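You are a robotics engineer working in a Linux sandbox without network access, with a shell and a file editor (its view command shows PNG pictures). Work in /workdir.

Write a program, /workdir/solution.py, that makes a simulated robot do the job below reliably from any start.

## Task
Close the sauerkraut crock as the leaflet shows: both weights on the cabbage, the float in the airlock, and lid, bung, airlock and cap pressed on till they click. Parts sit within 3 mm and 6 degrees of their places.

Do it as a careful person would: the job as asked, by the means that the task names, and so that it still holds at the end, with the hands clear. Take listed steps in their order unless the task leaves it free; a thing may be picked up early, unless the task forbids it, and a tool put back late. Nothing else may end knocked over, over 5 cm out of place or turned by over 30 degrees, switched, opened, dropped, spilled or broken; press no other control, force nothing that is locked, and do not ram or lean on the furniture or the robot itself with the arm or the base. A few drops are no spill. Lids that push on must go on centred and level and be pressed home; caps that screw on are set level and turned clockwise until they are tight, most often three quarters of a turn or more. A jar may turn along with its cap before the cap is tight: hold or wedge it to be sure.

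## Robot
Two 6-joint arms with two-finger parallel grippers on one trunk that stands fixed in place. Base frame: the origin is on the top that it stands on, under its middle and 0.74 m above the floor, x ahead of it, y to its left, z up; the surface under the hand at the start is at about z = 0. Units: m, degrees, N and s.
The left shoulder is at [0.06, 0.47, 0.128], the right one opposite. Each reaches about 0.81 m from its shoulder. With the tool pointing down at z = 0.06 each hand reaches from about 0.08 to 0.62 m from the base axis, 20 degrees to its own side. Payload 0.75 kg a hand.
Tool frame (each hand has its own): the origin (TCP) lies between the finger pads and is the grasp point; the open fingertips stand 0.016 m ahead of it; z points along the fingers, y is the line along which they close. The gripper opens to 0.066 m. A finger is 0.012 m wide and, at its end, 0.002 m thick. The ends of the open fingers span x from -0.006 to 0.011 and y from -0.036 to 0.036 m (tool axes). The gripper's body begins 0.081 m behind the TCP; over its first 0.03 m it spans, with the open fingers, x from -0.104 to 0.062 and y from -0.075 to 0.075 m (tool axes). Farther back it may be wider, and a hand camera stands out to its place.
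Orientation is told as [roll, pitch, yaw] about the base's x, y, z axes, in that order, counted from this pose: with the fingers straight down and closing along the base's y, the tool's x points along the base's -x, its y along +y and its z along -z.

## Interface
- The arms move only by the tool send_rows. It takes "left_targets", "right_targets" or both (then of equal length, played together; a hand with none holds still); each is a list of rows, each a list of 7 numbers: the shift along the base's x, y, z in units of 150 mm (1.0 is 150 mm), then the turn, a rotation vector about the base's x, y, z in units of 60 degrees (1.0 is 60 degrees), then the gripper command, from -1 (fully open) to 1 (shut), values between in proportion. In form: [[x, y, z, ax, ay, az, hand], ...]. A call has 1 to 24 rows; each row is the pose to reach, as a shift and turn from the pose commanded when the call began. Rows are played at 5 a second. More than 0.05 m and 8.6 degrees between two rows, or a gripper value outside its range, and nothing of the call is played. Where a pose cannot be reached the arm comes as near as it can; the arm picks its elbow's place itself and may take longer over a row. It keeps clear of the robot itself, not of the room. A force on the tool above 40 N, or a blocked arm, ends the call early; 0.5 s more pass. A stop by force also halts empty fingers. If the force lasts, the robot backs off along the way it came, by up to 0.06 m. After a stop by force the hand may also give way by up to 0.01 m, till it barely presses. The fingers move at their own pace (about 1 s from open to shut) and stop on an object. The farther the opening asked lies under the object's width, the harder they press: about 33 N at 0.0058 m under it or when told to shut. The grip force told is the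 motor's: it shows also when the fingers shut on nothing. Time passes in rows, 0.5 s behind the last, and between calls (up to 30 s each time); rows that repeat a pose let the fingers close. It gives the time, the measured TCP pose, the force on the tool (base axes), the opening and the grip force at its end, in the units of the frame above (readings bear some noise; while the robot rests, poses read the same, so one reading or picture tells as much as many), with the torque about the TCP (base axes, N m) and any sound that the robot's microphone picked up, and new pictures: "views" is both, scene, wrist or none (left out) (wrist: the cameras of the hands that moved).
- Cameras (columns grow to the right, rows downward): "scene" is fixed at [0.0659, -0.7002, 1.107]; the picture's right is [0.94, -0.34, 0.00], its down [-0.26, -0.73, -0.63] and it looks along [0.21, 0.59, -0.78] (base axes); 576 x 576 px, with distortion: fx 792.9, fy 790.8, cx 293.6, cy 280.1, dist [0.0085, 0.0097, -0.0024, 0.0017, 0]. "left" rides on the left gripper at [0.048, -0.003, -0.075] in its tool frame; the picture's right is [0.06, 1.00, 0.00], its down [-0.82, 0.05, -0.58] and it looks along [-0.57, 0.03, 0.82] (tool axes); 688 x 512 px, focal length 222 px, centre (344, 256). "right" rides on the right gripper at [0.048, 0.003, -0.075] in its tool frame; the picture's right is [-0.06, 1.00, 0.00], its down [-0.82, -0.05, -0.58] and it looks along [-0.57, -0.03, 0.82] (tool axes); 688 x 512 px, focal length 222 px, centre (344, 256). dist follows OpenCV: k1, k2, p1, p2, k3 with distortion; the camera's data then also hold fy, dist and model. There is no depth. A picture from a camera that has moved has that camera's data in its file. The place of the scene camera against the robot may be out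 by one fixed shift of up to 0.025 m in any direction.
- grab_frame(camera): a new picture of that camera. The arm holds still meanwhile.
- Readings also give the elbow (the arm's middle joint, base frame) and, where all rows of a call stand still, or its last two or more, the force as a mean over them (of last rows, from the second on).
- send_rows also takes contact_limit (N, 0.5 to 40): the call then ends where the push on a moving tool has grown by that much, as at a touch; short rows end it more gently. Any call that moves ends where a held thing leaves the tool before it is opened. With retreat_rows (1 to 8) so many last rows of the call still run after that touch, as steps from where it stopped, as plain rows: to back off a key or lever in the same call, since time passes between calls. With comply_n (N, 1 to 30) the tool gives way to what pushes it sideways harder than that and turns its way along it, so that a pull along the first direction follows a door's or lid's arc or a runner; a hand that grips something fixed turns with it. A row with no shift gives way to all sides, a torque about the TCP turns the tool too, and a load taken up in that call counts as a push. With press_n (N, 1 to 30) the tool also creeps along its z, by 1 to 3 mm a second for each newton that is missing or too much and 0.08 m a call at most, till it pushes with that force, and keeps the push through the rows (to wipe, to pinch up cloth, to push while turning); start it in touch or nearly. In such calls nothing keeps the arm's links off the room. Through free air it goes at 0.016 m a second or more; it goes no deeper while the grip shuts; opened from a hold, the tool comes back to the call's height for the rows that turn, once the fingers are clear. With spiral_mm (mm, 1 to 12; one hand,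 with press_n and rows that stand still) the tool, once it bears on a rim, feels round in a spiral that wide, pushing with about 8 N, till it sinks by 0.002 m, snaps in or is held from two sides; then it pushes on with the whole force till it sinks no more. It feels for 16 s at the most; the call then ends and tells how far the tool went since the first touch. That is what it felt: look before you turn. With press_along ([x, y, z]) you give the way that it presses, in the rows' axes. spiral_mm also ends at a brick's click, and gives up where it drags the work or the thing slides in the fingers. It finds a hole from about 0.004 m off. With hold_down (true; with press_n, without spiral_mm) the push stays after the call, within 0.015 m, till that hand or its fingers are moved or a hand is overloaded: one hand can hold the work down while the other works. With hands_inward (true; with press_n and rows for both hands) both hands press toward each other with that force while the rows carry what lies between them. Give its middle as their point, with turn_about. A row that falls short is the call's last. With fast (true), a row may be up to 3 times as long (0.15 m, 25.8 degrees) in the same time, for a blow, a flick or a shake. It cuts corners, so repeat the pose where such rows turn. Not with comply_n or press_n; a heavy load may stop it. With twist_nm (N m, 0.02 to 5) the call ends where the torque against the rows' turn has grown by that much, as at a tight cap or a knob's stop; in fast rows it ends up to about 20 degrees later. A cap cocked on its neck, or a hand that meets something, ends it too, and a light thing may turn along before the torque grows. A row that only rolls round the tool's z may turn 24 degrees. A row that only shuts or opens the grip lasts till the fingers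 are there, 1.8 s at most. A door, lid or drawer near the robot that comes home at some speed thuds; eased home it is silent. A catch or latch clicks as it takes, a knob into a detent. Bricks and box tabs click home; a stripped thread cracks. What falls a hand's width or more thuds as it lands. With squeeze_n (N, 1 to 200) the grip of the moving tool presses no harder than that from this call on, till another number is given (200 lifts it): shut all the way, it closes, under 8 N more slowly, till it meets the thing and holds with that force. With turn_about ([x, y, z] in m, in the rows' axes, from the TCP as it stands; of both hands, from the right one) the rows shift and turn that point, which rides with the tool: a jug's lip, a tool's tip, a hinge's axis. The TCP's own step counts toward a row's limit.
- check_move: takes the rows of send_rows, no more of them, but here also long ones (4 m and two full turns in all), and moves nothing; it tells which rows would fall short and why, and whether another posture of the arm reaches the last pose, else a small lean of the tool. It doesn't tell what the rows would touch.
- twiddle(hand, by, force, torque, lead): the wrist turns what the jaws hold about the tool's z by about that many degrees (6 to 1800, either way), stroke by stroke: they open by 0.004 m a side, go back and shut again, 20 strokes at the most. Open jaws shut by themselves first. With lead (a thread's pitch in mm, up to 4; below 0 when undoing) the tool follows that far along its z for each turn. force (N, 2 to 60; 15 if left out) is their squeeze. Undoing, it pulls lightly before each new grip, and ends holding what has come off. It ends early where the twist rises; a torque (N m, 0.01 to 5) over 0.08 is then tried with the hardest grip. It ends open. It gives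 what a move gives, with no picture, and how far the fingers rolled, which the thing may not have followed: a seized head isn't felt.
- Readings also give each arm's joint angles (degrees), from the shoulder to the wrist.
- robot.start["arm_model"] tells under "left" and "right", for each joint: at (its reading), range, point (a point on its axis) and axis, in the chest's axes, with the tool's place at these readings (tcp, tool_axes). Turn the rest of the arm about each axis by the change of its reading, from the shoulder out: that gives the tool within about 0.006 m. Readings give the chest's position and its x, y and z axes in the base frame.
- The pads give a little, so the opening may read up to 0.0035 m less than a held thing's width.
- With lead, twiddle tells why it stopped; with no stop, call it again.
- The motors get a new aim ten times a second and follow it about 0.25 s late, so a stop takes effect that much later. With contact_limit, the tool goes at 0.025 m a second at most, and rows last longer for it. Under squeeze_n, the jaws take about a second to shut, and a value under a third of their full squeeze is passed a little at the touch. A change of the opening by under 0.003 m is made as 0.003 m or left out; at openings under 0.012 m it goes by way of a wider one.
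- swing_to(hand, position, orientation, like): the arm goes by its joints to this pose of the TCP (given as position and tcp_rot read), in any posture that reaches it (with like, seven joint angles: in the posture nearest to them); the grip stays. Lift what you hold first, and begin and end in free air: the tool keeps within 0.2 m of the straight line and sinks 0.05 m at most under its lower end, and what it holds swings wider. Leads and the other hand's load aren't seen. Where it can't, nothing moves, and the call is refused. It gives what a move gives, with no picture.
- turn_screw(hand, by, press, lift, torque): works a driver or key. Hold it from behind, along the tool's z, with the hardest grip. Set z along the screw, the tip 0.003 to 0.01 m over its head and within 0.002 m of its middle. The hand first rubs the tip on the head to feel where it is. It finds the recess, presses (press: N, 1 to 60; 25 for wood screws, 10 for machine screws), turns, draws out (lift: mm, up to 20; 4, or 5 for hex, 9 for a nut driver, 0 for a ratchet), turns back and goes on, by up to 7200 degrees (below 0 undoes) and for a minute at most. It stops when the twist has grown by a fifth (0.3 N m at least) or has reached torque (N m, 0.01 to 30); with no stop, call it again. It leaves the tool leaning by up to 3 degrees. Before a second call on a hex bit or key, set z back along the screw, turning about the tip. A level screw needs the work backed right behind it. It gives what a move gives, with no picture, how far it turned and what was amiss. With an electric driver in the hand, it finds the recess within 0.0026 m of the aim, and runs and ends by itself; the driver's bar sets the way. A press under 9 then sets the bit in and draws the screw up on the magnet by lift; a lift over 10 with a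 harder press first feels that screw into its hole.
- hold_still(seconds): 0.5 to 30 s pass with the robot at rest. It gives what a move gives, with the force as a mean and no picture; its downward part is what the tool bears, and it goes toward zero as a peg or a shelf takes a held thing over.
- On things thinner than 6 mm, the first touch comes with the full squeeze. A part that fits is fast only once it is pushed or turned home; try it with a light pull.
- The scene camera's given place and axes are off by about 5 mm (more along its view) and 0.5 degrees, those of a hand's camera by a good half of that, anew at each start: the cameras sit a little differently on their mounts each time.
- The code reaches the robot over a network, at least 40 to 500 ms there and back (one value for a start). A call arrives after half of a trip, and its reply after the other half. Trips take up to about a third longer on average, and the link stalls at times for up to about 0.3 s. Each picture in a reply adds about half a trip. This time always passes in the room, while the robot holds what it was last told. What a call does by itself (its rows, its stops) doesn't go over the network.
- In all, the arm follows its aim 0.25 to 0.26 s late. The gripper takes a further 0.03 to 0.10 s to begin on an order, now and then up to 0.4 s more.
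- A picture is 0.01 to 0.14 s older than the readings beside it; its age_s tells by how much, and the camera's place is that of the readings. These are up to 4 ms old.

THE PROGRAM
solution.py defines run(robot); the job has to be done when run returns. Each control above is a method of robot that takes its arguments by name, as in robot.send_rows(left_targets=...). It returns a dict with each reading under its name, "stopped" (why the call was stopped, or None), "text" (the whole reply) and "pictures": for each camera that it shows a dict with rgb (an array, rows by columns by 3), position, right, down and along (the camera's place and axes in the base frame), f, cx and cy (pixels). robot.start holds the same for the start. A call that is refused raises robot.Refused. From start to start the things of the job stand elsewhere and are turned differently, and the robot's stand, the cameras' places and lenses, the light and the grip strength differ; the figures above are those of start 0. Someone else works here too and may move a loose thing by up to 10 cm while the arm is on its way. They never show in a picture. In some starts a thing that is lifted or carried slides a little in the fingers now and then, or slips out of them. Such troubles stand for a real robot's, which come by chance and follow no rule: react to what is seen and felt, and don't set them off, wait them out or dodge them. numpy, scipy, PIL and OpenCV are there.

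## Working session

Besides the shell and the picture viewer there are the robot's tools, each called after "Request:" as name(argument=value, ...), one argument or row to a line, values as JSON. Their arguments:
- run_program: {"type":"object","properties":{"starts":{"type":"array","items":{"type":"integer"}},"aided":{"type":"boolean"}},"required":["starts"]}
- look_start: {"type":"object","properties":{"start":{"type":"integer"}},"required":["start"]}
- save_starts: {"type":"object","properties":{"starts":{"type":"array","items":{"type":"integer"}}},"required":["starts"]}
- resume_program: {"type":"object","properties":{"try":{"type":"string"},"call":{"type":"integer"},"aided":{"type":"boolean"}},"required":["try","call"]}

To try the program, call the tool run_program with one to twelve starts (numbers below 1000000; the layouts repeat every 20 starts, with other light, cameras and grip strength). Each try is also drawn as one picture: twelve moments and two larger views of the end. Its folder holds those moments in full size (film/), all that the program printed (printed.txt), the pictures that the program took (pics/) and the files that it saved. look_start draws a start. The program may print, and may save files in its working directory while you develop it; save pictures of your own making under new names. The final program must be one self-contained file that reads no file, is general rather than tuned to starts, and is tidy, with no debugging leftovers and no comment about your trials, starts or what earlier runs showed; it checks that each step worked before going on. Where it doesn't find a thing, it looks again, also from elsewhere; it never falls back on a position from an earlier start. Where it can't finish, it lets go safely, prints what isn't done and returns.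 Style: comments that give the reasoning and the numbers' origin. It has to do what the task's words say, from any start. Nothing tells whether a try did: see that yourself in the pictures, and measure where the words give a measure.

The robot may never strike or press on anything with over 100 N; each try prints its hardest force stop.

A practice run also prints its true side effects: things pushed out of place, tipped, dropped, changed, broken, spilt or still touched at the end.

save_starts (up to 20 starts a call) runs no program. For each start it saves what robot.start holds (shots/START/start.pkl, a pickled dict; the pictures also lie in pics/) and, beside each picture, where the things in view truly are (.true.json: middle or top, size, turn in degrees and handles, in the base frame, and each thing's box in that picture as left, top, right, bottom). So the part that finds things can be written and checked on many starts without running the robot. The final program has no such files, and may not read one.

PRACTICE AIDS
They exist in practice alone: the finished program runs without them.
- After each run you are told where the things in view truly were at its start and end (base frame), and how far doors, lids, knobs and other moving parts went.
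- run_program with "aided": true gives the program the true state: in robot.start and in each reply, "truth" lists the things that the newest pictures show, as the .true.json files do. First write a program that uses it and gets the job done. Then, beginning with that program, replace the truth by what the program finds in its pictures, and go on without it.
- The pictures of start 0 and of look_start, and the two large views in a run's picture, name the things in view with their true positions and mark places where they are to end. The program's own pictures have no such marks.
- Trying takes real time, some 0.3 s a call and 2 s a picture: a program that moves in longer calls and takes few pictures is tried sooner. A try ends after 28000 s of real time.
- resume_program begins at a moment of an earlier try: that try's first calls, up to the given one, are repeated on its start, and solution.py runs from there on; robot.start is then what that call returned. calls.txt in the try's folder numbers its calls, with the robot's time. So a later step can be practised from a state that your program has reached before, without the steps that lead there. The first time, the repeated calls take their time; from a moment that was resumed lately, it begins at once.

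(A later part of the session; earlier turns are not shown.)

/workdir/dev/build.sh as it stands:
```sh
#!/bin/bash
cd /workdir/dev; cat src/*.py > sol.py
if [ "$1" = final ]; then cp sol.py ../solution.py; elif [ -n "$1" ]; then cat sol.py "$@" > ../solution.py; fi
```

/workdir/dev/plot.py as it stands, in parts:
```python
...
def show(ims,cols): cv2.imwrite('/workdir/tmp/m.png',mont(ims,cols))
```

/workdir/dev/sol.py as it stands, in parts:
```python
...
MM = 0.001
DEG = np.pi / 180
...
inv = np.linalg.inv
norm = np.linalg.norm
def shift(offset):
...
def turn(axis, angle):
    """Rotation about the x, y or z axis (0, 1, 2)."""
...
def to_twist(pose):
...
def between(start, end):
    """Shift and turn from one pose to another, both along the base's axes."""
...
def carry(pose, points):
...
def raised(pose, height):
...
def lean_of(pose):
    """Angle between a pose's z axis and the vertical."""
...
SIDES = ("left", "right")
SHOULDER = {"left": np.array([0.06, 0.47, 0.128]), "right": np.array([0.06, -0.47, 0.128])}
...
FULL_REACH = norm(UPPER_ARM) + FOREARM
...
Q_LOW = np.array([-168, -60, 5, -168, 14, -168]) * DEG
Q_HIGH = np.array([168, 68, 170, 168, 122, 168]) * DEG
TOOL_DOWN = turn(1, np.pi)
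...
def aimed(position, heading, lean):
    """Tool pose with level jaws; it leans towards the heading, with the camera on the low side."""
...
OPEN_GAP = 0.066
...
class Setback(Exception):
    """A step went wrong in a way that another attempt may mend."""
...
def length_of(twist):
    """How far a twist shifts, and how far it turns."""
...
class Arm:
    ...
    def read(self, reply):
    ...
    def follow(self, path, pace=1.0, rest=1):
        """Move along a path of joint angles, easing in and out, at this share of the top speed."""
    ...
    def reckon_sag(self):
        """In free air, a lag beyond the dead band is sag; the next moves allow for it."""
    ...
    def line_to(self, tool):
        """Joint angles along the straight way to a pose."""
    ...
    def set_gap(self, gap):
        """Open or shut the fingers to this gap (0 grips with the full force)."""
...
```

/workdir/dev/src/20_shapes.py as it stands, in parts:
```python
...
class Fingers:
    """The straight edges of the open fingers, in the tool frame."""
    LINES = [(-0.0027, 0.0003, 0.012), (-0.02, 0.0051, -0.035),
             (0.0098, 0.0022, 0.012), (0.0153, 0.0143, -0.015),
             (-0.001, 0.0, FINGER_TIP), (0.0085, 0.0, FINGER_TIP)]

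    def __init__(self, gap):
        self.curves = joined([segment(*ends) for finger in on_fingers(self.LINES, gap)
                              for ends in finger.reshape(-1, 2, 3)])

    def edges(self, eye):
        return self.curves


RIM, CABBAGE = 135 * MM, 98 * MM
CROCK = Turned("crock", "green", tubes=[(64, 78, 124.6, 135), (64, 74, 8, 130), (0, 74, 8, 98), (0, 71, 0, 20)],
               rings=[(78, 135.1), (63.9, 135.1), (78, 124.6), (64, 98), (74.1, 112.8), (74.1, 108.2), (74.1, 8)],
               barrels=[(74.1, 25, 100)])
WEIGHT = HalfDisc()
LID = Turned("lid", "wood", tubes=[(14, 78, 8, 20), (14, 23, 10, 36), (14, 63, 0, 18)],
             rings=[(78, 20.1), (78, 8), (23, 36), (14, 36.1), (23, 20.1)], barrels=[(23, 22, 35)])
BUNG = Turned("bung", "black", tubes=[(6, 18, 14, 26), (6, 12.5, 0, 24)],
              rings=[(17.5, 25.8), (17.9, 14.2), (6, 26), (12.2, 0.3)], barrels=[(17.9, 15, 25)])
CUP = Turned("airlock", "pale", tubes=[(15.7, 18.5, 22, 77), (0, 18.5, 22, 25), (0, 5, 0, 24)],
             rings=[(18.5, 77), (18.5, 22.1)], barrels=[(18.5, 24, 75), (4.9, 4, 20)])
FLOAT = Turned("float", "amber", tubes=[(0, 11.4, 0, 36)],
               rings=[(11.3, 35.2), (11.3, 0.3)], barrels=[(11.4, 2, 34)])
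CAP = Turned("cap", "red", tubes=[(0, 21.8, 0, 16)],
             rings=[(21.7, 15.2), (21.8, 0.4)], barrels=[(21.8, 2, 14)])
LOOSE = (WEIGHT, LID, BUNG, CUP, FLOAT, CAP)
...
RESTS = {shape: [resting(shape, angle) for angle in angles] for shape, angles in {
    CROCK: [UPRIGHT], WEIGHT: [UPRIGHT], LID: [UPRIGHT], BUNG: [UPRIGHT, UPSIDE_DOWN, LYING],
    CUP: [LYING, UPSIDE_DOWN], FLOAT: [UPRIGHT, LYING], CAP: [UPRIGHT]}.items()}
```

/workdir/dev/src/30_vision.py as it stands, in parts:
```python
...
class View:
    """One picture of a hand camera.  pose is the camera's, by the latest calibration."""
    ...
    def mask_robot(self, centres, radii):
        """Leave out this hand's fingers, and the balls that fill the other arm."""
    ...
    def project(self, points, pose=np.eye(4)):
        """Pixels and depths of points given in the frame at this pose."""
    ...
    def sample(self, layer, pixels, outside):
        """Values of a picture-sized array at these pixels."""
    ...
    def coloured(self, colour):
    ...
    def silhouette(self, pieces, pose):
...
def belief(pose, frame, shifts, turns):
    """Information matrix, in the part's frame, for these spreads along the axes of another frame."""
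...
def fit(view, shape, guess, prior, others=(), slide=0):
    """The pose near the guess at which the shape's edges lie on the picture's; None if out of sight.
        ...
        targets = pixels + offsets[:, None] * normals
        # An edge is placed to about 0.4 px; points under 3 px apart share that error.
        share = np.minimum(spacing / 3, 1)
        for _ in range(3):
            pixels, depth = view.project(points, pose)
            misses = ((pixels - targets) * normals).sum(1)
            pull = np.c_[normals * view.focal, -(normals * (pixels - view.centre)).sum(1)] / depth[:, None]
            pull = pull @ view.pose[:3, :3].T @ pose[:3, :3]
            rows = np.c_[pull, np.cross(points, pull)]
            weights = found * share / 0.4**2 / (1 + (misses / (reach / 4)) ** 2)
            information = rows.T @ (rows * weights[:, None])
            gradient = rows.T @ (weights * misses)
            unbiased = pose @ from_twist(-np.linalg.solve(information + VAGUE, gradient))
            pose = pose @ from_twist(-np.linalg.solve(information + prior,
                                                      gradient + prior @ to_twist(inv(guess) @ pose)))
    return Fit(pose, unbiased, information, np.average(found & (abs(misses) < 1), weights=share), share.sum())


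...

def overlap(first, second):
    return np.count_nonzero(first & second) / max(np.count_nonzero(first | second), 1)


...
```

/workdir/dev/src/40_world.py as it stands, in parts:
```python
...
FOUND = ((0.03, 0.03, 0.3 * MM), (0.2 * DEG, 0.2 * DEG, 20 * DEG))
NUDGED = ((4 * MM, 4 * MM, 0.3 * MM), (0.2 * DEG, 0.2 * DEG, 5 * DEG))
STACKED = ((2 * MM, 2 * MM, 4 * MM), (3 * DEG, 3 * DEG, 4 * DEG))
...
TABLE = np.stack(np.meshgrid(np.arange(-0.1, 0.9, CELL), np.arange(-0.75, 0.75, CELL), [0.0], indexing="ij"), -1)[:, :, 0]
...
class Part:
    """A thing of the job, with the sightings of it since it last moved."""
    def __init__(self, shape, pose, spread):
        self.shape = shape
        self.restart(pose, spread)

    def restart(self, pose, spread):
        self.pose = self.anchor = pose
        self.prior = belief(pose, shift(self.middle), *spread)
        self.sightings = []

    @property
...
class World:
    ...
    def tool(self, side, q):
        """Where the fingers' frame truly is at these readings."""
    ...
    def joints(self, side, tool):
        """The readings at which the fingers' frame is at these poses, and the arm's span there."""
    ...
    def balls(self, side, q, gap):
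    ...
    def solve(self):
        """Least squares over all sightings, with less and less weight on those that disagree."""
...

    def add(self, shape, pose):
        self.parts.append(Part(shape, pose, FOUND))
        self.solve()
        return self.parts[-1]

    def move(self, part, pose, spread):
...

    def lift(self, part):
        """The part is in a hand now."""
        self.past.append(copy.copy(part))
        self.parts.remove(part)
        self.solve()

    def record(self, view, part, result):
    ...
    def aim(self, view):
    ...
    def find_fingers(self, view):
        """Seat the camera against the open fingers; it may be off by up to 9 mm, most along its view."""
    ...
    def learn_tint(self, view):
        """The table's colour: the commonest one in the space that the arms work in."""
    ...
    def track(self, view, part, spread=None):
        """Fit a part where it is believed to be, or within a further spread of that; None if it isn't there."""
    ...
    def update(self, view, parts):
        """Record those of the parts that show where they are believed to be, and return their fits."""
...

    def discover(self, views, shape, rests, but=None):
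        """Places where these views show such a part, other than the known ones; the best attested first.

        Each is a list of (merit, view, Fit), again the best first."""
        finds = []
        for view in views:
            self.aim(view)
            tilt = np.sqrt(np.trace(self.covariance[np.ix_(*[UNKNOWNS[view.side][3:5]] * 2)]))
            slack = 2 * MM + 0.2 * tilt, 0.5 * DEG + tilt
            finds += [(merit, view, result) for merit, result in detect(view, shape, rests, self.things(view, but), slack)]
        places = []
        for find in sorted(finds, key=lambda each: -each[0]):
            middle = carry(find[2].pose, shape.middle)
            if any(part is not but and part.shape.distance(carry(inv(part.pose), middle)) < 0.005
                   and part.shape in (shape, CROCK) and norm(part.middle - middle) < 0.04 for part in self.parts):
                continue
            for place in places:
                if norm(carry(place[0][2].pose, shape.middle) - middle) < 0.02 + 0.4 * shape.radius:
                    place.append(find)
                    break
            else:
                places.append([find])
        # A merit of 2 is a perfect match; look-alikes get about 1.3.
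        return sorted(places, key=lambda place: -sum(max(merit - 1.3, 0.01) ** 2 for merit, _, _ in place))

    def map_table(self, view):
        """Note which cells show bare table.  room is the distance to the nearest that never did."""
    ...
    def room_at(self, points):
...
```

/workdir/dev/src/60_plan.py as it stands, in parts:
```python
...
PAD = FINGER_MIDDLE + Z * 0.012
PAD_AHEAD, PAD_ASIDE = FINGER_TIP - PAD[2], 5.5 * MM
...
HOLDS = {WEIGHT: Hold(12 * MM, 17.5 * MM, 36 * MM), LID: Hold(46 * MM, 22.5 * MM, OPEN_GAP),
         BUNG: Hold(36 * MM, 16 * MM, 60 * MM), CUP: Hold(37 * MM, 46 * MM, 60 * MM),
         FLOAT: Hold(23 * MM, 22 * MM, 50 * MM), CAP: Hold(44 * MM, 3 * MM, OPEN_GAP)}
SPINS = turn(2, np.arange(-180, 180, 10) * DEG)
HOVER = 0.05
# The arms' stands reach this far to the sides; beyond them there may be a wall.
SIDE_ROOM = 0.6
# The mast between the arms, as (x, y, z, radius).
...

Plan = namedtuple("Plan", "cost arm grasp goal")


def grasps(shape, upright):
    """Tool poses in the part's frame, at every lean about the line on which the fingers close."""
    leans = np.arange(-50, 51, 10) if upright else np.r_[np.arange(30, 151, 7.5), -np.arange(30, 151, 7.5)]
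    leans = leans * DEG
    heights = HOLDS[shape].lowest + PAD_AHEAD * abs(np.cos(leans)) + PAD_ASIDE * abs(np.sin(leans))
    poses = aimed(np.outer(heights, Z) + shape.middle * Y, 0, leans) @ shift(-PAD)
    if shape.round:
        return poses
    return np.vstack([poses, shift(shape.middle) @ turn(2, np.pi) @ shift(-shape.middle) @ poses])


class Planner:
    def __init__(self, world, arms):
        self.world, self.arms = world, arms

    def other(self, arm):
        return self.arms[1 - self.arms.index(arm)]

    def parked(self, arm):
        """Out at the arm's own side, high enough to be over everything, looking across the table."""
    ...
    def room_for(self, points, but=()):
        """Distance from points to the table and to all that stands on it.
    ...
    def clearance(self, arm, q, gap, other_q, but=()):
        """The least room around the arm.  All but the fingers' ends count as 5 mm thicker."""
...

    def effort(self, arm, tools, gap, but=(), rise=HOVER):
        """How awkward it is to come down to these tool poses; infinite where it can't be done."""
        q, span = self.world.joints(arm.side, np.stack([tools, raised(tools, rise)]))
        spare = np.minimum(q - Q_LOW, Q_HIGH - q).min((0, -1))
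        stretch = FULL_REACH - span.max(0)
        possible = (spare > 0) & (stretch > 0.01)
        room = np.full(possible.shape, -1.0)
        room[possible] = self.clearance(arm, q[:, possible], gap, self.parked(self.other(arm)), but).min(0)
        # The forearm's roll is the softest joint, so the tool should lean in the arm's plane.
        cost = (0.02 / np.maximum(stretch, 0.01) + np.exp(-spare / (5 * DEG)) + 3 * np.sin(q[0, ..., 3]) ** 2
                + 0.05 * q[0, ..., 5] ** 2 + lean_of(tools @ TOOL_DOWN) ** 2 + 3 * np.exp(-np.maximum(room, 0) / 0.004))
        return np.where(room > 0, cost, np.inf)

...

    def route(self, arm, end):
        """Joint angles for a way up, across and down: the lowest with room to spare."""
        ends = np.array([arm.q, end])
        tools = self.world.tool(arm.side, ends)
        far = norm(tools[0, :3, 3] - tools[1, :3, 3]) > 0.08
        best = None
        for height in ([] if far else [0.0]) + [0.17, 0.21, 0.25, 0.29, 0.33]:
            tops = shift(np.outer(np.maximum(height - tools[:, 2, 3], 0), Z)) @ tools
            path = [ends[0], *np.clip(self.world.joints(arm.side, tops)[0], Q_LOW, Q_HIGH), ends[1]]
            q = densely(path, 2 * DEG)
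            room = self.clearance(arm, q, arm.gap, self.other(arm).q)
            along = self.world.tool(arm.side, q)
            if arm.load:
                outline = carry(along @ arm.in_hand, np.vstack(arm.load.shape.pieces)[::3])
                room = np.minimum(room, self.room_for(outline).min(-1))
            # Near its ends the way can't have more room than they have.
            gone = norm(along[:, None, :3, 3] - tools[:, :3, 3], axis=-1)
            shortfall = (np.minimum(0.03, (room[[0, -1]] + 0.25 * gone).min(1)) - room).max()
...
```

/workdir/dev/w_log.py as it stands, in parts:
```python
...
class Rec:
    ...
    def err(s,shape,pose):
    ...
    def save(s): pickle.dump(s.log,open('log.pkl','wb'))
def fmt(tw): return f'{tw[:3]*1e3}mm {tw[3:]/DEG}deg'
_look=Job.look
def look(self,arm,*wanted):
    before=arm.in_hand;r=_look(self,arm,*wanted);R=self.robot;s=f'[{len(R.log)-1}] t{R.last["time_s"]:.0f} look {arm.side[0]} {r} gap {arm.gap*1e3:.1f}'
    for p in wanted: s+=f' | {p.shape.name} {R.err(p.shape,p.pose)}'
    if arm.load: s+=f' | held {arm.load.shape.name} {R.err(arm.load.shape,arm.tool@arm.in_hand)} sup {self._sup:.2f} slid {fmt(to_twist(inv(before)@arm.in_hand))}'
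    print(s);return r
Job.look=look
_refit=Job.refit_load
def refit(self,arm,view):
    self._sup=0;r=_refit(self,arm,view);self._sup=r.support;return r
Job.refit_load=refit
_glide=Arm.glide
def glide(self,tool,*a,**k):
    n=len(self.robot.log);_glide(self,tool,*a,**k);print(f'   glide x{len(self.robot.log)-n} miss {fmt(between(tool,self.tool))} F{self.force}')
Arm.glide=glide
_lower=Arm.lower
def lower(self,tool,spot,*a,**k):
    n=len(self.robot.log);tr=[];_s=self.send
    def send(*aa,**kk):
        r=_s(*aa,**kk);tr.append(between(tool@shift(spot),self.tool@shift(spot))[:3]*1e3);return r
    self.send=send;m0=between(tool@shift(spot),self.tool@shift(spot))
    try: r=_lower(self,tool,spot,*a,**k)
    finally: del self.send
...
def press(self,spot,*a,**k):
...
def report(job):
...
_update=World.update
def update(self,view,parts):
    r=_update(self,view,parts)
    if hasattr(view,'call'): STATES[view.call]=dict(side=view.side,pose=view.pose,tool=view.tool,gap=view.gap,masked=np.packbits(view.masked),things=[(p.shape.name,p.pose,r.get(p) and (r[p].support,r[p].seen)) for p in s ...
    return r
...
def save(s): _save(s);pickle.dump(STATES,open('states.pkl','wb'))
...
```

View /workdir/tmp/m.png

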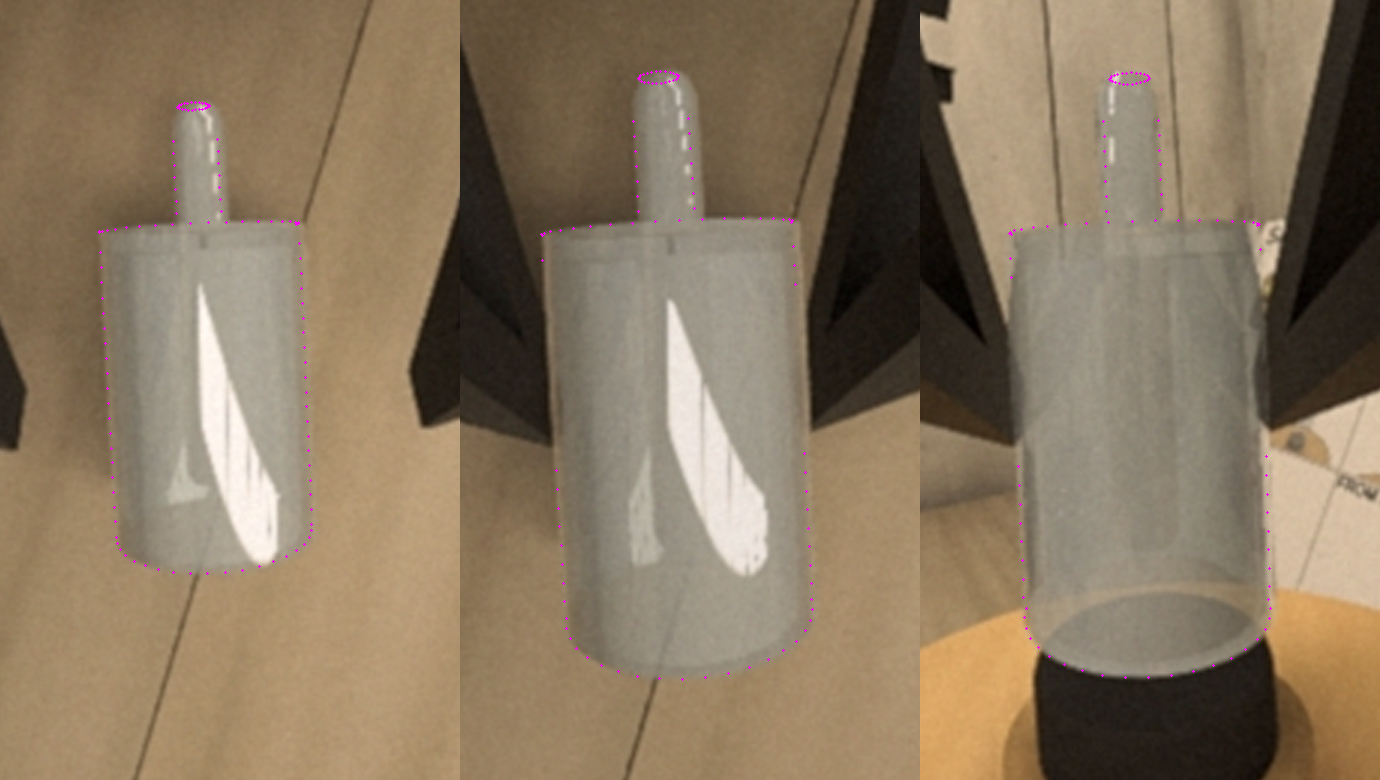

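```bash
cd /workdir/dev; python3 - <<'E'
p='src/20_shapes.py';s=open(p).read()
s=s.replace("rings=[(18.5, 77), (18.5, 22.1)], barrels=[(18.5, 24, 75), (4.9, 4, 20)])","rings=[(18.3, 77), (18.3, 22), (3.2, 0.2)], barrels=[(18.3, 24, 75), (4.7, 5, 20)])")
s=s.replace("(0, 18.5, 22, 25), (0, 5, 0, 24)]","(0, 18.5, 22, 25), (0, 4.7, 0, 24)]")
open(p,'w').write(s)
p='src/30_vision.py';s=open(p).read()
s=s.replace('''            rows = np.c_[pull, np.cross(points, pull)]
''','''            rows = np.c_[pull, np.cross(points, pull) * [1, 1, not shape.round]]
''')
s=s.replace('''def overlap(first''','''def stem_evidence(view, pose):
    """Pale points less other points where the airlock's stem would stick out, if it lay at this pose."""
    pixels = view.project(np.outer(np.arange(4, 19) * MM, Z), pose)[0]
    covered = cv2.dilate(view.silhouette(CUP.pieces[:1], pose).astype(np.uint8), np.ones((5, 5))) > 0
    free = ~view.sample(covered | view.masked, pixels, True)
    return (2 * view.sample(view.coloured(CUP.colour), pixels, False) - 1)[free].sum()


def overlap(first''')
open(p,'w').write(s)
p='src/20_shapes.py';s=open(p).read()
s=s.replace('''    """The straight edges of the open fingers, in the tool frame."""
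''','''    """The straight edges of the open fingers, in the tool frame."""
    round = False
''')
open(p,'w').write(s)

p='src/40_world.py';s=open(p).read()
s=s.replace('''        self.shape = shape
        self.restart(pose, spread)

    def restart(self, pose, spread):
        self.pose = self.anchor = pose
''','''        self.shape = shape
        self.clicked = False
        self.restart(pose, spread)

    def restart(self, pose, spread):
        self.pose = self.anchor = pose
        self.level = spread is not STACKED  # whether it is known to lie flat
''')
s=s.replace('''    def add(self, shape, pose):
        self.parts.append(Part(shape, pose, FOUND))
        self.solve()
        return self.parts[-1]
''','''    def add(self, part):
        self.parts.append(part)
        self.solve()
        return part
''')
s=s.replace('''    def lift(self, part):
        """The part is in a hand now."""
''','''    def remove(self, part):
        """The part is in a hand now, or gone."""
''')
s=s.replace('''    def discover(self''','''    def check_stem(self, views, part):
        """But for its stem a lying airlock looks the same either way round.  Returns whether it had to be turned."""
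        barrel = shift(Z * CUP.tubes[0, 2:].mean())
        turned = part.pose @ barrel @ turn(0, np.pi) @ inv(barrel)
        wrong = sum(stem_evidence(view, turned) - stem_evidence(view, part.pose) for view in views) > 3
        if wrong:
            part.restart(turned, NUDGED)
            self.solve()
        return wrong

    def discover(self''')
open(p,'w').write(s)

p='src/60_plan.py';s=open(p).read()
a=s.index("def grasps");b=s.index("class Planner")
s=s[:a]+'''def grasps_for(shape):
    """Tool poses in the part's frame, at every lean about the line on which the fingers close."""
    leans = (np.arange(-50, 51, 10) if shape in (WEIGHT, LID) else np.arange(-180, 180, 7.5)) * DEG
    heights = HOLDS[shape].lowest + PAD_AHEAD * abs(np.cos(leans)) + PAD_ASIDE * abs(np.sin(leans))
    poses = aimed(np.outer(heights, Z) + shape.middle * Y, 0, leans) @ shift(-PAD)
    if shape.round:
        return poses
    return np.vstack([poses, shift(shape.middle) @ turn(2, np.pi) @ shift(-shape.middle) @ poses])


GRASPS = {shape: grasps_for(shape) for shape in LOOSE}


'''+s[b:]
a=s.index("    def effort");b=s.index("    def route")
s=s[:a]+'''    def effort(self, arm, tools, gap, but=()):
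        """How awkward it is to come down to these tool poses; infinite where it can't be done."""
        q, span = self.world.joints(arm.side, np.stack([tools, raised(tools, HOVER)]))
        spare = np.minimum(q - Q_LOW, Q_HIGH - q).min((0, -1))
        stretch = FULL_REACH - span.max(0)
        # Jaws that aren't level would meet a lying part one before the other.
        askew, lean = tools[..., 2, 1], lean_of(tools @ TOOL_DOWN)
        possible = (spare > 0) & (stretch > 0.01) & (abs(askew) < 0.3) & (lean < 100 * DEG)
        room = np.full(possible.shape, -1.0)
        room[possible] = self.clearance(arm, q[:, possible], gap, self.parked(self.other(arm)), but).min(0)
        # The forearm's roll is the softest joint, so the tool should lean in the arm's plane.
        cost = (0.02 / np.maximum(stretch, 0.01) + np.exp(-spare / (5 * DEG)) + 3 * np.sin(q[0, ..., 3]) ** 2
                + 0.05 * q[0, ..., 5] ** 2 + lean**2 + 200 * askew**2 + 3 * np.exp(-np.maximum(room, 0) / 0.004))
        return np.where(room > 0, cost, np.inf)

    def efforts(self, part, pose, gap):
        """The effort for each arm, each turn about a round part's axis and each grasp, with the part at a pose."""
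        tools = pose @ spins_of(part.shape)[:, None] @ GRASPS[part.shape]
        return np.array([self.effort(arm, tools, gap, [part]) for arm in self.arms])

    def plans(self, part, goals):
        """For each goal, the best plan to take the part there."""
        hold, plans = HOLDS[part.shape], []
        taking = self.efforts(part, part.pose, hold.opening)
        for goal in goals:
            costs = taking.min(1) + self.efforts(part, goal, hold.width + RELEASE).min(1)
            arm, grasp = np.unravel_index(costs.argmin(), costs.shape)
            spin = spins_of(part.shape)[taking[arm, :, grasp].argmin()]
            plans.append(Plan(costs.min(), part, self.arms[arm], spin @ GRASPS[part.shape][grasp], goal))
        return plans

    def spare_places(self, part):
        """Poses in which the part could be laid on bare table, with room for the fingers around it."""
        spots = TABLE[::7, ::7][self.world.bare[::7, ::7]]
        spots = spots[(spots[:, 0] > 0.15) & (spots[:, 0] < 0.55) & (abs(spots[:, 1]) < 0.45)]
        room = self.world.room_at(spots)
        for other in self.world.parts:
            if other is not part:
                room = np.minimum(room, norm((spots - other.middle)[:, :2], axis=1) - other.shape.radius)
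        spots = spots[np.argsort(-room)[:max(3, np.count_nonzero(room > max(part.shape.radius, 0.04) + 0.04))]][:24]
        rests = RESTS[part.shape][:1] + [rest for rest in RESTS[part.shape][1:] if lies(rest) and upturned(part.pose)]
        return np.array([shift(spot) @ spin @ rest for rest in rests for spot in spots
                         for spin in (SPINS[::4] if lies(rest) or not part.shape.round else SPINS[:1])])

    def relay(self, part, goals):
        """The plan to lay the part where it is best taken anew, for one of the goals; its cost is that of both ways."""
        hold, places = HOLDS[part.shape], self.spare_places(part)
        taking = self.efforts(part, part.pose, hold.opening).min(1)
        putting = np.min([self.efforts(part, goal, hold.width + RELEASE).min(1) for goal in goals], axis=0)
        stopping = np.array([self.efforts(part, place, hold.opening).min(1) for place in places])
        costs = (taking + stopping).min((1, 2)) + (stopping + putting).min((1, 2))
        return self.plans(part, [places[costs.argmin()]])[0]._replace(cost=costs.min())

'''+s[b:]
s=s.replace('Plan = namedtuple("Plan", "cost arm grasp goal")\n','''Plan = namedtuple("Plan", "cost part arm grasp goal")


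def spins_of(shape):
    return SPINS if shape.round else np.eye(4)[None]
''')
s=s.replace("HOVER = 0.05\n","HOVER = 0.05\nRELEASE = 0.01  # how much wider than the part the fingers open to let it go\n")
open(p,'w').write(s)

p='src/20_shapes.py';s=open(p).read()
s+='''

def lies(pose):
    return abs(pose[2, 2]) < 0.7


def upturned(pose):
    return pose[2, 2] < -0.7


def yaw_of(pose):
    """The way that a lying part's axis points, or else its x axis."""
    return np.arctan2(*pose[1::-1, 2 if lies(pose) else 0])


def levelled(shape, pose, floor=0.0):
    """The pose set right by the way of resting on a level floor that it is nearest to."""
    rest = min(RESTS[shape], key=lambda rest: abs(lean_of(rest) - lean_of(pose)))
    return shift(np.r_[carry(pose, shape.middle)[:2], floor]) @ turn(2, yaw_of(pose) - yaw_of(rest)) @ rest
'''
open(p,'w').write(s)
E
cat > src/70_job.py <<'E'


# ---------------------------------------------------------------------------
# The job.
# ---------------------------------------------------------------------------
# The leaflet's order: each part, what it goes on, the height of that one's mouth, how far below
# the mouth the part's lower end comes to sit, and whether it has to be pressed till it clicks.
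Step = namedtuple("Step", "shape support mouth depth clicks")
STEPS = [Step(WEIGHT, CROCK, RIM, RIM - CABBAGE, False), Step(WEIGHT, CROCK, RIM, RIM - CABBAGE, False),
         Step(LID, CROCK, RIM, 8 * MM, True), Step(BUNG, LID, 36 * MM, 14 * MM, True),
         Step(CUP, BUNG, 26 * MM, 22 * MM, True), Step(FLOAT, CUP, 77 * MM, 52 * MM, False),
         Step(CAP, CUP, 77 * MM, 13 * MM, True)]
# Poses of the left hand for a look round, as (x, y, z, heading, lean); the right hand's
# are their mirror images.  They cover the table and turn every wrist joint.
SURVEY = [(0.25, 0.22, 0.28, -15, 12), (0.38, 0.2, 0.27, -125, 0), (0.22, 0.1, 0.28, 35, -10),
          (0.36, 0.22, 0.27, 110, 8), (0.34, 0.3, 0.28, -95, 20)]
# A plan that costs more than this has the arm at a limit or the hand close to something.
AWKWARD = 10


class Missing(Setback):
    """A part isn't where it was."""

    def __init__(self, part):
        super().__init__(f"the {part.shape.name} isn't where it was")
        self.part = part


class Job:
    def __init__(self, robot):
        self.robot = robot
        self.world = World()
        self.arms = [Arm(robot, self.world, side) for side in SIDES]
        self.planner = Planner(self.world, self.arms)
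        self.stack = []  # the crock and what has been fitted to it

    # -- looking ------------------------------------------------------------

    def view_of(self, arm, picture):
        view = View(arm.side, picture, arm.gap)
        arm.q = view.q
        arm.offsets.append(between(arm.reading, view.read_tool))
        if self.world.seat_support[arm.side] < 0.95 and arm.grip == -1 and not arm.load:
            self.world.find_fingers(view)
        self.world.aim(view)
        other = self.planner.other(arm)
        view.mask_robot(*self.world.balls(other.side, other.q, other.gap))
        view.carried = [(each.load.shape, each.tool @ each.in_hand) for each in self.arms if each.load]
        return view

    def picture(self, arm):
        return self.view_of(arm, self.robot.grab_frame(camera=arm.side)["pictures"][arm.side])

    def pictures_from(self, arm, poses):
        self.park(self.planner.other(arm))
        views = []
        for pose in poses:
            while self.planner.room_for(pose[:3, 3]) < HOVER:
                pose = raised(pose, 0.01)
            self.go_to(arm, pose)
            views.append(self.picture(arm))
        return views

    def look_round(self, arm):
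        """Pictures of the whole table; the arm ends parked."""
        out = np.sign(SHOULDER[arm.side][1])
        views = self.pictures_from(arm, [aimed([x, out * y, z], out * heading * DEG, lean * DEG)
                                         for x, y, z, heading, lean in SURVEY])
        self.park(arm)
        return views + [self.picture(arm)]

    def look_over(self, arm, place):
        """Pictures of a place and its surroundings, with the fingers hiding a different side in each."""
        way = (place - SHOULDER[arm.side])[:2]
        position = np.r_[SHOULDER[arm.side][:2] + way * np.clip(norm(way), 0.25, 0.44) / norm(way), 0.27]
        pose = aimed(position, np.arctan2(way[1], way[0]), np.clip(2 * (norm(way) - 0.4), 0, 0.5))
        return self.pictures_from(arm, pose @ turn(2, np.array([-50, 50]) * DEG))

    def survey(self):
        """Find the parts, calibrate both arms on them and map the rest of the table."""
        world = self.world
        views = [self.view_of(arm, self.robot.start["pictures"][arm.side]) for arm in self.arms]
        for arm in self.arms:
            self.park(arm)
        for arm in self.arms:
            views += self.look_round(arm)
        for view in views:
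            world.learn_tint(view)
        # The big parts come first: with the arms calibrated on them the small ones are told more surely.
        for shape in (CROCK, LID, WEIGHT, WEIGHT, CAP, BUNG, FLOAT, CUP):
            for place in world.discover(views, shape, RESTS[shape][:1])[:1]:
                part = world.add(Part(shape, levelled(shape, place[0][2].pose), FOUND))
                for _, view, result in place if shape in (CROCK, LID) else place[:1]:
                    world.record(view, part, result)
                world.solve()
                if shape is CUP:
                    world.check_stem(views, part)
        # Now that all is known roughly, each sighting is made again from a close guess.
        for view in views:
            world.aim(view)
            for part in world.parts:
                part.sightings = [sighting for sighting in part.sightings if sighting[1] is not view.q]
            world.update(view, world.parts)
        for view in views:
            world.aim(view)
            world.map_table(view)
        self.stack = [part for part in world.parts if part.shape is CROCK]

    def search(self, shape, near):
        """Find a part afresh: around the given place first, then all over the table."""
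        world, views = self.world, []
        arms = sorted(self.arms, key=lambda arm: norm(near - SHOULDER[arm.side]))
        for thorough, arm in itertools.product((False, True), arms):
            views += self.look_round(arm) if thorough else self.look_over(arm, near)
            for place in world.discover(views, shape, RESTS[shape])[:1]:
                merit, view, result = place[0]
                if merit > 1.5:
                    part = world.add(Part(shape, levelled(shape, result.pose), FOUND))
                    if shape is CUP and lies(part.pose):
                        world.check_stem(views, part)
                    for view in views:
                        world.aim(view)
                        world.update(view, [part])
                    return part
        raise Setback(f"the {shape.name} is nowhere to be seen")

    def refit_load(self, arm, view):
        """See how the part lies in the fingers now: it may have slid or swung between the pads."""
        if arm.gap < HOLDS[arm.load.shape].width / 2:
            raise Setback(f"the {arm.load.shape.name} slipped out of the fingers")
        shape, guess = arm.load.shape, view.tool @ arm.in_hand
        results = []
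        for slide, shifts, turns in ((4, (1, 0.5, 1), (0.7, 1.5, 0.7)), (20, (5, 1, 5), (3, 10, 5))):
            prior = belief(guess, view.tool @ shift(PAD), np.array(shifts) * MM, np.array(turns) * DEG)
            results.append(fit(view, shape, guess, prior, [], slide))
        near, far = (result.support if result else 0 for result in results)
        if max(near, far) < 0.4:
            raise Setback(f"the {shape.name} doesn't show in the fingers")
        best = results[int(far > near + 0.03)]
        arm.in_hand = inv(view.tool) @ best.pose
        view.carried = [(shape, best.pose)]
        return best

    def look(self, arm, *wanted):
        """Take a picture and bring everything in it up to date.  The wanted parts have to show."""
        world, view = self.world, self.picture(arm)
        if arm.load:
            self.refit_load(arm, view)
        for part in wanted:
            spread = NUDGED if part.level else STACKED
            here, nearby = world.track(view, part), world.track(view, part, spread)
            if nearby and nearby.support > (here.support + 0.08 if here else 0):
                slid = shift((carry(nearby.pose, part.shape.middle) - part.middle) * [1, 1, 0])
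                turned = turn(2, yaw_of(nearby.pose) - yaw_of(part.pose))
                pose = slid @ shift(part.middle) @ turned @ shift(-part.middle) @ part.anchor
                world.move(part, pose if part.level else nearby.pose, spread)
        results = world.update(view, world.parts)
        for part in wanted:
            if not results[part]:
                raise Missing(part)
        return view

    # -- moving -------------------------------------------------------------

    def travel(self, arm, q):
        arm.follow(self.planner.route(arm, q), pace=0.8 if arm.load else 1.0, rest=2)
        arm.reckon_sag()

    def go_to(self, arm, tool):
        self.park(self.planner.other(arm))
        self.travel(arm, np.clip(self.world.joints(arm.side, tool)[0], Q_LOW, Q_HIGH))

    def park(self, arm):
        if abs(arm.q - self.planner.parked(arm)).max() > 6 * DEG:
            self.travel(arm, self.planner.parked(arm))

    # -- handling -----------------------------------------------------------

    def take(self, plan):
        arm, part, hold = plan.arm, plan.part, HOLDS[plan.part.shape]
        arm.set_gap(hold.opening)
        self.go_to(arm, raised(part.pose @ plan.grasp, HOVER))
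        view = self.look(arm, part)
        if part.shape is CUP and lies(part.pose) and self.world.check_stem([view], part):
            raise Setback("the airlock lies the other way round")
        arm.glide(raised(part.pose @ plan.grasp, HOVER / 2))
        self.look(arm, part)
        if arm.lower(part.pose @ plan.grasp, PAD, step=9 * MM) > 3 * MM:
            raise Setback(f"the fingers met something beside the {part.shape.name}")
        arm.set_gap(0)
        if not 0.65 * hold.width < arm.gap < hold.width + 5 * MM:
            raise Missing(part)
        arm.load, arm.in_hand = part, inv(arm.tool) @ part.pose
        self.world.remove(part)
        self.look(arm)
        arm.glide(raised(arm.tool, HOVER))

    def best_goal(self, arm, goals):
        """Of these poses for the load, and their turns about its axis, the one that the arm reaches best."""
        goals = (np.asarray(goals)[:, None] @ spins_of(arm.load.shape)).reshape(-1, 4, 4)
        costs = self.planner.effort(arm, goals @ inv(arm.in_hand), arm.gap + RELEASE)
        if not np.isfinite(costs.min()):
            raise Setback(f"the {arm.load.shape.name} can't be put there as it is held")
        return goals[costs.argmin()]

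    def let_go(self, arm, pose, spread):
        """Open the fingers, rise, and see that the part has stayed."""
        part, arm.load = arm.load, None
        part.restart(pose, spread)
        self.world.add(part)
        arm.set_gap(min(HOLDS[part.shape].width + RELEASE, OPEN_GAP))
        arm.glide(raised(arm.tool, 0.035))
        arm.set_gap(HOLDS[part.shape].opening)
        self.look(arm, part)

    def set_aside(self, arm, places):
        goal = self.best_goal(arm, places)
        self.go_to(arm, raised(goal, 0.03) @ inv(arm.in_hand))
        self.look(arm)
        arm.lower(goal @ inv(arm.in_hand), carry(arm.in_hand, arm.load.shape.middle), within=3 * MM, step=8 * MM)
        self.let_go(arm, levelled(arm.load.shape, arm.tool @ arm.in_hand), NUDGED)

    # -- the leaflet's steps --------------------------------------------------

    def support_of(self, step):
        return next(part for part in self.stack if part.shape is step.support)

    def seat_of(self, step):
        """Where the step's part belongs: upright, under the middle of its support's mouth."""
        return shift(carry(self.support_of(step).pose, Z * step.mouth) - Z * step.depth)

    def goals_for(self, step):
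        """The first weight may be turned any way; the second has to face it."""
        if step.shape is not WEIGHT:
            return [self.seat_of(step)]
        if self.stack[-1].shape is WEIGHT:
            return [self.seat_of(step) @ turn(2, yaw_of(self.stack[-1].pose) + np.pi)]
        return self.seat_of(step) @ SPINS

    def loose(self, shape):
        return [part for part in self.world.parts if part.shape is shape and part not in self.stack]

    def plan_for(self, step):
        goals = self.goals_for(step)
        options = [self.planner.plans(part, goals) for part in self.loose(step.shape)]
        if len(options) == 2:
            # The turn of the first weight has to suit the second too.
            costs = np.minimum([[plan.cost for plan in plans] for plans in options], 2 * AWKWARD)
            totals = 1.01 * costs + np.roll(costs[::-1], len(goals) // 2, axis=1)
            return sum(options, [])[totals.argmin()]
        return min(options[0], key=lambda plan: plan.cost)

    def insert(self, arm, step, goals):
        """Bring the load over its seat, lower it in and, if it is a push fit, press it home."""
        part, support = arm.load, self.support_of(step)
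        yaw = yaw_of(self.best_goal(arm, goals))

        def over(height, inset=0.0):
            return self.seat_of(step) @ turn(2, yaw) @ shift([0, -inset, height]) @ inv(arm.in_hand)

        # A weight passes the rim a little towards the crock's middle, where it has room to spare.
        inset = 2 * MM if step.shape is WEIGHT else 0
        wanted = [support]
        if step.shape is LID:
            # The lid hides the crock once it is over it, so the last look at the crock is from beside it.
            sideways = over(0)[:3, 1] * np.sign(over(0)[:3, 1] @ (arm.tool - over(0))[:3, 3])
            self.go_to(arm, shift(0.16 * sideways) @ over(HOVER))
            self.look(arm, wanted.pop())
        self.go_to(arm, over(step.depth + 0.03, inset))
        self.look(arm, *wanted)
        arm.lower(over(step.depth + 5 * MM, inset), arm.in_hand[:3, 3], step=9 * MM)
        self.look(arm, *wanted)
        if step.shape is WEIGHT:
            arm.lower(over(step.depth - 0.012, inset), arm.in_hand[:3, 3])
        # The fingers don't fit into the airlock: they let the float go just over its rim.
        last = step.depth + 2 * MM - HOLDS[FLOAT].lowest if step.shape is FLOAT else 0
        short = arm.lower(over(last), arm.in_hand[:3, 3])
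        if short > min(step.depth - 3 * MM, 0.012):
            raise Setback(f"the {step.shape.name} caught on the edge of the {step.support.name}")
        if step.clicks:
            part.clicked = arm.press(PAD, short + 8 * MM)
            if not part.clicked:
                raise Setback(f"the {step.shape.name} didn't click")
        self.let_go(arm, self.seat_of(step) @ turn(2, yaw), STACKED)

    def sits(self, part, step):
        """Whether the part is in its place: the task's 3 mm and 6 degrees, less a margin."""
        misses = [length_of(between(part.pose, goal @ spin)) for goal in self.goals_for(step)
                  for spin in [turn(2, yaw_of(part.pose) - yaw_of(goal))
                               if part.shape.round or self.stack[-1].shape is CROCK else np.eye(4)]]
        return part.clicked or (not step.clicks and (misses[0] < [2.5 * MM, 5 * DEG]).all())

    def attempt(self, step):
        """One go at a step, from whatever state things are in."""
        arm = next((arm for arm in self.arms if arm.load), None)
        goals = self.goals_for(step)
        if not arm:
            if not self.loose(step.shape):
                self.search(step.shape, self.stack[0].middle)
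            for part in self.loose(step.shape):
                if self.sits(part, step):
                    self.stack.append(part)
                    return
            plan = self.plan_for(step)
            if plan.cost > AWKWARD:
                relay = self.planner.relay(plan.part, goals)
                if relay.cost < plan.cost:
                    self.take(relay)
                    self.look(relay.arm)
                    self.set_aside(relay.arm, [relay.goal])
                    return
            if not np.isfinite(plan.cost):
                raise Setback(f"neither hand can take the {step.shape.name} to its place")
            self.take(plan)
            arm, goals = plan.arm, [plan.goal]
        self.look(arm)
        self.insert(arm, step, goals)

    def recover(self, setback):
        """Get the hands clear of what went wrong, and find again what is missing."""
        for arm in self.arms:
            if arm.load and arm.gap < HOLDS[arm.load.shape].width / 2:
                shape, near, arm.load = arm.load.shape, arm.tool[:3, 3], None
                arm.set_gap(OPEN_GAP)
                self.search(shape, near)
            if not arm.load and arm.grip == 1:
                arm.set_gap(OPEN_GAP)
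            if abs(arm.q - self.planner.parked(arm)).max() > 6 * DEG:
                arm.reckon_sag()
                arm.follow(arm.line_to(raised(arm.tool, 0.03)), pace=0.3)
                arm.reckon_sag()
        if isinstance(setback, Missing) and setback.part not in self.stack:
            self.world.remove(setback.part)
            self.search(setback.part.shape, setback.part.middle)

    def work(self):
        self.survey()
        while len(self.stack) <= len(STEPS):
            done = len(self.stack)
            for _ in range(8):
                try:
                    self.attempt(STEPS[done - 1])
                except Setback as setback:
                    print(setback)
                    self.recover(setback)
                if len(self.stack) > done:
                    break
            else:
                raise Setback(f"the {STEPS[done - 1].shape.name} wouldn't go in")
        for arm in self.arms:
            self.park(arm)


def run(robot):
    Job(robot).work()
E
python3 - <<'E'
p='/workdir/dev/w_log.py';s=open(p).read()
a=s.index("_look=Job.look");b=s.index("_refit=Job")
s=s[:a]+'''_look=Job.look
def look(self,arm,*wanted):
    before=arm.in_hand;R=self.robot
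    try: return _look(self,arm,*wanted)
    finally:
        s=f'[{len(R.log)-1}] t{R.last["time_s"]:.0f} look {arm.side[0]} gap {arm.gap*1e3:.1f}'
        for p in wanted: s+=f' | {p.shape.name} {R.err(p.shape,p.pose)} sup {LAST.get(p) and round(LAST[p].support,2)}'
        if arm.load: s+=f' | held {arm.load.shape.name} {R.err(arm.load.shape,arm.tool@arm.in_hand)} sup {self._sup:.2f} slid {fmt(to_twist(inv(before)@arm.in_hand))}'
        print(s)
Job.look=look
LAST={}
_take=Job.take
def take(self,plan):
    print('== take',plan.part.shape.name,plan.arm.side,round(plan.cost,1),'lean',round(lean_of(plan.part.pose@plan.grasp@TOOL_DOWN)/DEG),'at',np.round(plan.part.middle*1e3),'to',np.round(plan.goal[:3,3]*1e3));_take(self,plan)
Job.take=take
_sits=Job.sits
def sits(self,part,step):
    r=_sits(self,part,step)
    if part.pose[2,3]>.05: print('   sits',part.shape.name,r,fmt(between(self.seat_of(step),part.pose)))
    return r
Job.sits=sits
'''+s[b:]
s=s.replace("    r=_update(self,view,parts)\n","    r=_update(self,view,parts);LAST.update(r)\n")
s=s.replace("""    n=len(self.robot.log);_glide(self,tool,*a,**k);print(f'   glide x{len(self.robot.log)-n} miss {fmt(between(tool,self.tool))} F{self.force}')""","""    _glide(self,tool,*a,**k)
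    if norm(between(tool,self.tool)[:3])>.008: print(f'   glide miss {fmt(between(tool,self.tool))} F{self.force}')""")
s+='''
_survey=Job.survey
def survey(self):
    t=time.process_time();_survey(self);print('survey cpu',round(time.process_time()-t),self.robot.last['time_s']);report(self)
Job.survey=survey
_search=Job.search
def search(self,*a,**k):
    n=len(self.robot.log);p=_search(self,*a,**k);print(f'   found [{n}..{len(self.robot.log)-1}]',p.shape.name,np.round(p.middle*1e3),self.robot.err(p.shape,p.pose));return p
Job.search=search
_run=run
def run(robot):
    R=Rec(robot)
    try: _run(R);print('END cpu',round(time.process_time()))
    except Exception: print(traceback.format_exc())
    finally: R.save()
'''
open(p,'w').write(s)
E
./build.sh w_log.py; python3 -c "import sys;sys.path.insert(0,'..');import solution"
```

```text
(no output)
```

Request:
run_program(
  starts=[4],
  aided=true,
)

```text
start 4: the program ran to its end; ended at 9 s after 2 calls; force stops 0; side effects: none; picture: runs/013_start4/film.png
truly, at the start (base frame, m): sauerkraut crock middle [0.33, 0.027, 0.068], turned 93.0 degrees; crock weight middle [0.255, 0.352, 0.016], turned -55.0 degrees; crock weight middle [0.343, 0.228, 0.016], turned -10.0 degrees; airlock float middle [0.476, 0.177, 0.018], turned 129.0 degrees; crock lid middle [0.236, -0.205, 0.018], turned -124.0 degrees; rubber bung middle [0.174, -0.002, 0.013], turned 107.0 degrees; airlock cup middle [0.434, -0.35, 0.019], turned -71.0 degrees; airlock cap middle [0.481, 0.024, 0.008], turned 81.0 degrees; leaflet middle [0.635, 0.276, 0.133], turned -91.0 degrees; mason jar middle [0.65, -0.34, 0.063], turned -99.0 degrees
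truly, at the end (base frame, m): sauerkraut crock middle [0.33, 0.027, 0.068], turned 93.0 degrees; crock weight middle [0.255, 0.352, 0.016], turned -55.0 degrees; crock weight middle [0.343, 0.228, 0.016], turned -10.0 degrees; airlock float middle [0.476, 0.177, 0.018], turned 129.0 degrees; crock lid middle [0.236, -0.205, 0.018], turned -124.0 degrees; rubber bung middle [0.174, -0.002, 0.013], turned 107.0 degrees; airlock cup middle [0.434, -0.35, 0.019], turned -71.0 degrees; airlock cap middle [0.481, 0.024, 0.008], turned 81.0 degrees; canning jar middle [0.65, -0.57, 0.083], turned -77.0 degrees; leaflet middle [0.635, 0.276, 0.133], turned -91.0 degrees; mason jar middle [0.662, -0.45, 0.063], turned -88.0 degrees; mason jar middle [0.65, -0.34, 0.063], turned -99.0 degrees
Traceback (most recent call last):
  File "solution.py", line 1642, in run
    try: _run(R);print('END cpu',round(time.process_time()))
         ~~~~^^^
  File "solution.py", line 1533, in run
    Job(robot).work()
    ~~~~~~~~~~~~~~~^^
  File "solution.py", line 1515, in work
    self.survey()
    ~~~~~~~~~~~^^
  File "solution.py", line 1633, in survey
    t=time.process_time();_survey(self);print('survey cpu',round(time.process_time()-t),self.robot.last['time_s']);report(self)
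                          ~~~~~~~^^^^^^
  File "solution.py", line 1264, in survey
    views += self.look_round(arm)
             ~~~~~~~~~~~~~~~^^^^^
  File "solution.py", line 1245, in look_round
    views = self.pictures_from(arm, [aimed([x, out * y, z], out * heading * DEG, lean * DEG)
  File "solution.py", line 1236, in pictures_from
    while self.planner.room_for(pose[:3, 3]) < HOVER:
          ~~~~~~~~~~~~~~~~~~~~~^^^^^^^^^^^^^
  File "solution.py", line 1085, in room_for
    aside = self.world.room_at(points)
  File "solution.py", line 868, in room_at
    return ndimage.map_coordinates(self.room, index, order=1, mode="nearest")
           ~~~~~~~~~~~~~~~~~~~~~~~^^^^^^^^^^^^^^^^^^^^^^^^^^^^^^^^^^^^^^^^^^^
RuntimeError: input and output rank must be > 0
```

```bash
cd /workdir/dev; awk '/== take airlock/{n++} n>=1' ../runs/013*/printed.txt | cut -c1-230 | head -80
```

```text
(no output)
```

```bash
cd /workdir/dev; sed -i 's/while self.planner.room_for(pose\[:3, 3\]) < HOVER:/while self.planner.room_for(pose[None, :3, 3])[0] < HOVER:/' src/70_job.py; ./build.sh w_log.py; python3 -m pyflakes sol.py 2>&1 | head
```

```text
python3.13: No module named pyflakes
```

Request:
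run_program(
  starts=[4],
  aided=true,
)

```text
start 4: the program ran to its end; ended at 471 s after 268 calls; force stops 0; side effects: none; picture: runs/014_start4/film.png
truly, at the start (base frame, m): sauerkraut crock middle [0.33, 0.027, 0.068], turned 93.0 degrees; crock weight middle [0.255, 0.352, 0.016], turned -55.0 degrees; crock weight middle [0.343, 0.228, 0.016], turned -10.0 degrees; airlock float middle [0.476, 0.177, 0.018], turned 129.0 degrees; crock lid middle [0.236, -0.205, 0.018], turned -124.0 degrees; rubber bung middle [0.174, -0.002, 0.013], turned 107.0 degrees; airlock cup middle [0.434, -0.35, 0.019], turned -71.0 degrees; airlock cap middle [0.481, 0.024, 0.008], turned 81.0 degrees; leaflet middle [0.635, 0.276, 0.133], turned -91.0 degrees; mason jar middle [0.65, -0.34, 0.063], turned -99.0 degrees
truly, at the end (base frame, m): sauerkraut crock middle [0.33, 0.027, 0.068], turned 93.0 degrees; crock weight middle [0.358, 0.044, 0.114], turned -60.0 degrees; crock weight middle [0.302, 0.012, 0.114], turned 121.0 degrees; airlock float middle [0.476, 0.177, 0.018], turned 129.0 degrees; crock lid middle [0.33, 0.027, 0.145], turned -128.0 degrees; rubber bung middle [0.33, 0.027, 0.162], turned 99.0 degrees; airlock cup middle [0.33, 0.027, 0.192], turned -109.0 degrees; airlock cap middle [0.481, 0.024, 0.008], turned 81.0 degrees; leaflet middle [0.635, 0.276, 0.133], turned -91.0 degrees
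0] t392 look r gap 59.8 | airlock err[-4.3 -3.6  0. ] tilt 89.7/90 sup 0.95
   lower -0.8 from [-0.8  0.7 23.2] via [-0.6 -1.  15.3] [-0.1 -0.5  6. ] [ 0.1 -0.  -0.8] ang [-0.4 -0.3 -0.2] F[0.8 0.6 2.4]
[235] t398 look r gap 35.2 | held airlock err[-4.4 -2.3  1.2] tilt 87.3/90 sup 0.93 slid [ 1.6 -0.5  0.1]mm [-0.7 -2.4 -0. ]deg
[237] t401 look r gap 35.2 | held airlock err[-4.1 -2.4  1.2] tilt 87.4/90 sup 0.86 slid [ 0.1  0.1 -0.1]mm [ 0.  0. -0.]deg
[240] t411 look r gap 35.2 | bung err[-0.8 -2.2  0.2] tilt 0.3/0 sup 0.75 | held airlock err[-1.2 -3.   1. ] tilt 2.1/4 sup 0.79 slid [ 0.3 -0.2  0.1]mm [-1.  -0.1  0.2]deg
   lower -0.7 from [ 2.9 -1.1 19.4] via [-0.1 -0.3 17.9] [-0.8  0.3 10.4] [0.2 0.3 2.4] [-0.5  0.2 -0.7] ang [-2.2 -0.1 -0.1] F[-0.2  2.   2.9]
[245] t416 look r gap 35.2 | bung err[-0.7 -2.2  0.1] tilt 0.1/0 sup 0.78 | held airlock err[-1.2 -2.5  0.5] tilt 1.9/5 sup 0.76 slid [ 0.2  0.3 -0.2]mm [ 0.5 -0.1  0. ]deg
   lower 2.6 from [-0.8  0.4 25.9] via [-0.3  0.4 20.8] [ 0.4  0.6 15.1] [ 0.   0.7 10.3] [0.4 0.5 5.7] [0.3 0.5 3.2] [0.5 0.7 2.6] ang [-1.1 -1.   0.2] F[-0.3  0.4  6.9]
     press [-0.1 -0.1 -0.5]mm [ 0.1 -0.   0. ]deg F[ 0.6  1.9 14.4] gap 35.2
     press [-0.1 -0.  -0.7]mm [0.2 0.2 0. ]deg F[ 0.7  1.4 15.6] gap 35.2
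     press [-0.2 -0.1 -0.8]mm [0.  0.1 0.1]deg F[ 1.4  2.6 20.9] gap 35.2
  [255] send_rows: None ['heard: snap']
     press [-0.5 -1.9 -1.9]mm [-0.3  0.5  0. ]deg F[-2.  -3.6 26.5] gap 35.2
     press [-0.5 -2.  -1.7]mm [-0.3  0.4  0. ]deg F[-3.7 -5.7  9.7] gap 35.2
   glide miss [  0.    3.4 -11.9]mm [-0.8  0.9  0.2]deg F[-0.6  0.1 -3.2]
[260] t437 look r gap 60.3 | airlock err[-0.9 -3.   0.4] tilt 0.2/0 sup 0.9
   sits airlock True [-0.1 -0.7  0.6]mm [-0.  -0.2 60. ]deg
neither hand can take the float to its place
neither hand can take the float to its place
neither hand can take the float to its place
neither hand can take the float to its place
neither hand can take the float to its place
neither hand can take the float to its place
neither hand can take the float to its place
neither hand can take the float to its place
Traceback (most recent call last):
  File "solution.py", line 1642, in run
    try: _run(R);print('END cpu',round(time.process_time()))
         ~~~~^^^
  File "solution.py", line 1533, in run
    Job(robot).work()
    ~~~~~~~~~~~~~~~^^
  File "solution.py", line 1527, in work
    raise Setback(f"the {STEPS[done - 1].shape.name} wouldn't go in")
<run_path>.Setback: the float wouldn't go in
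```

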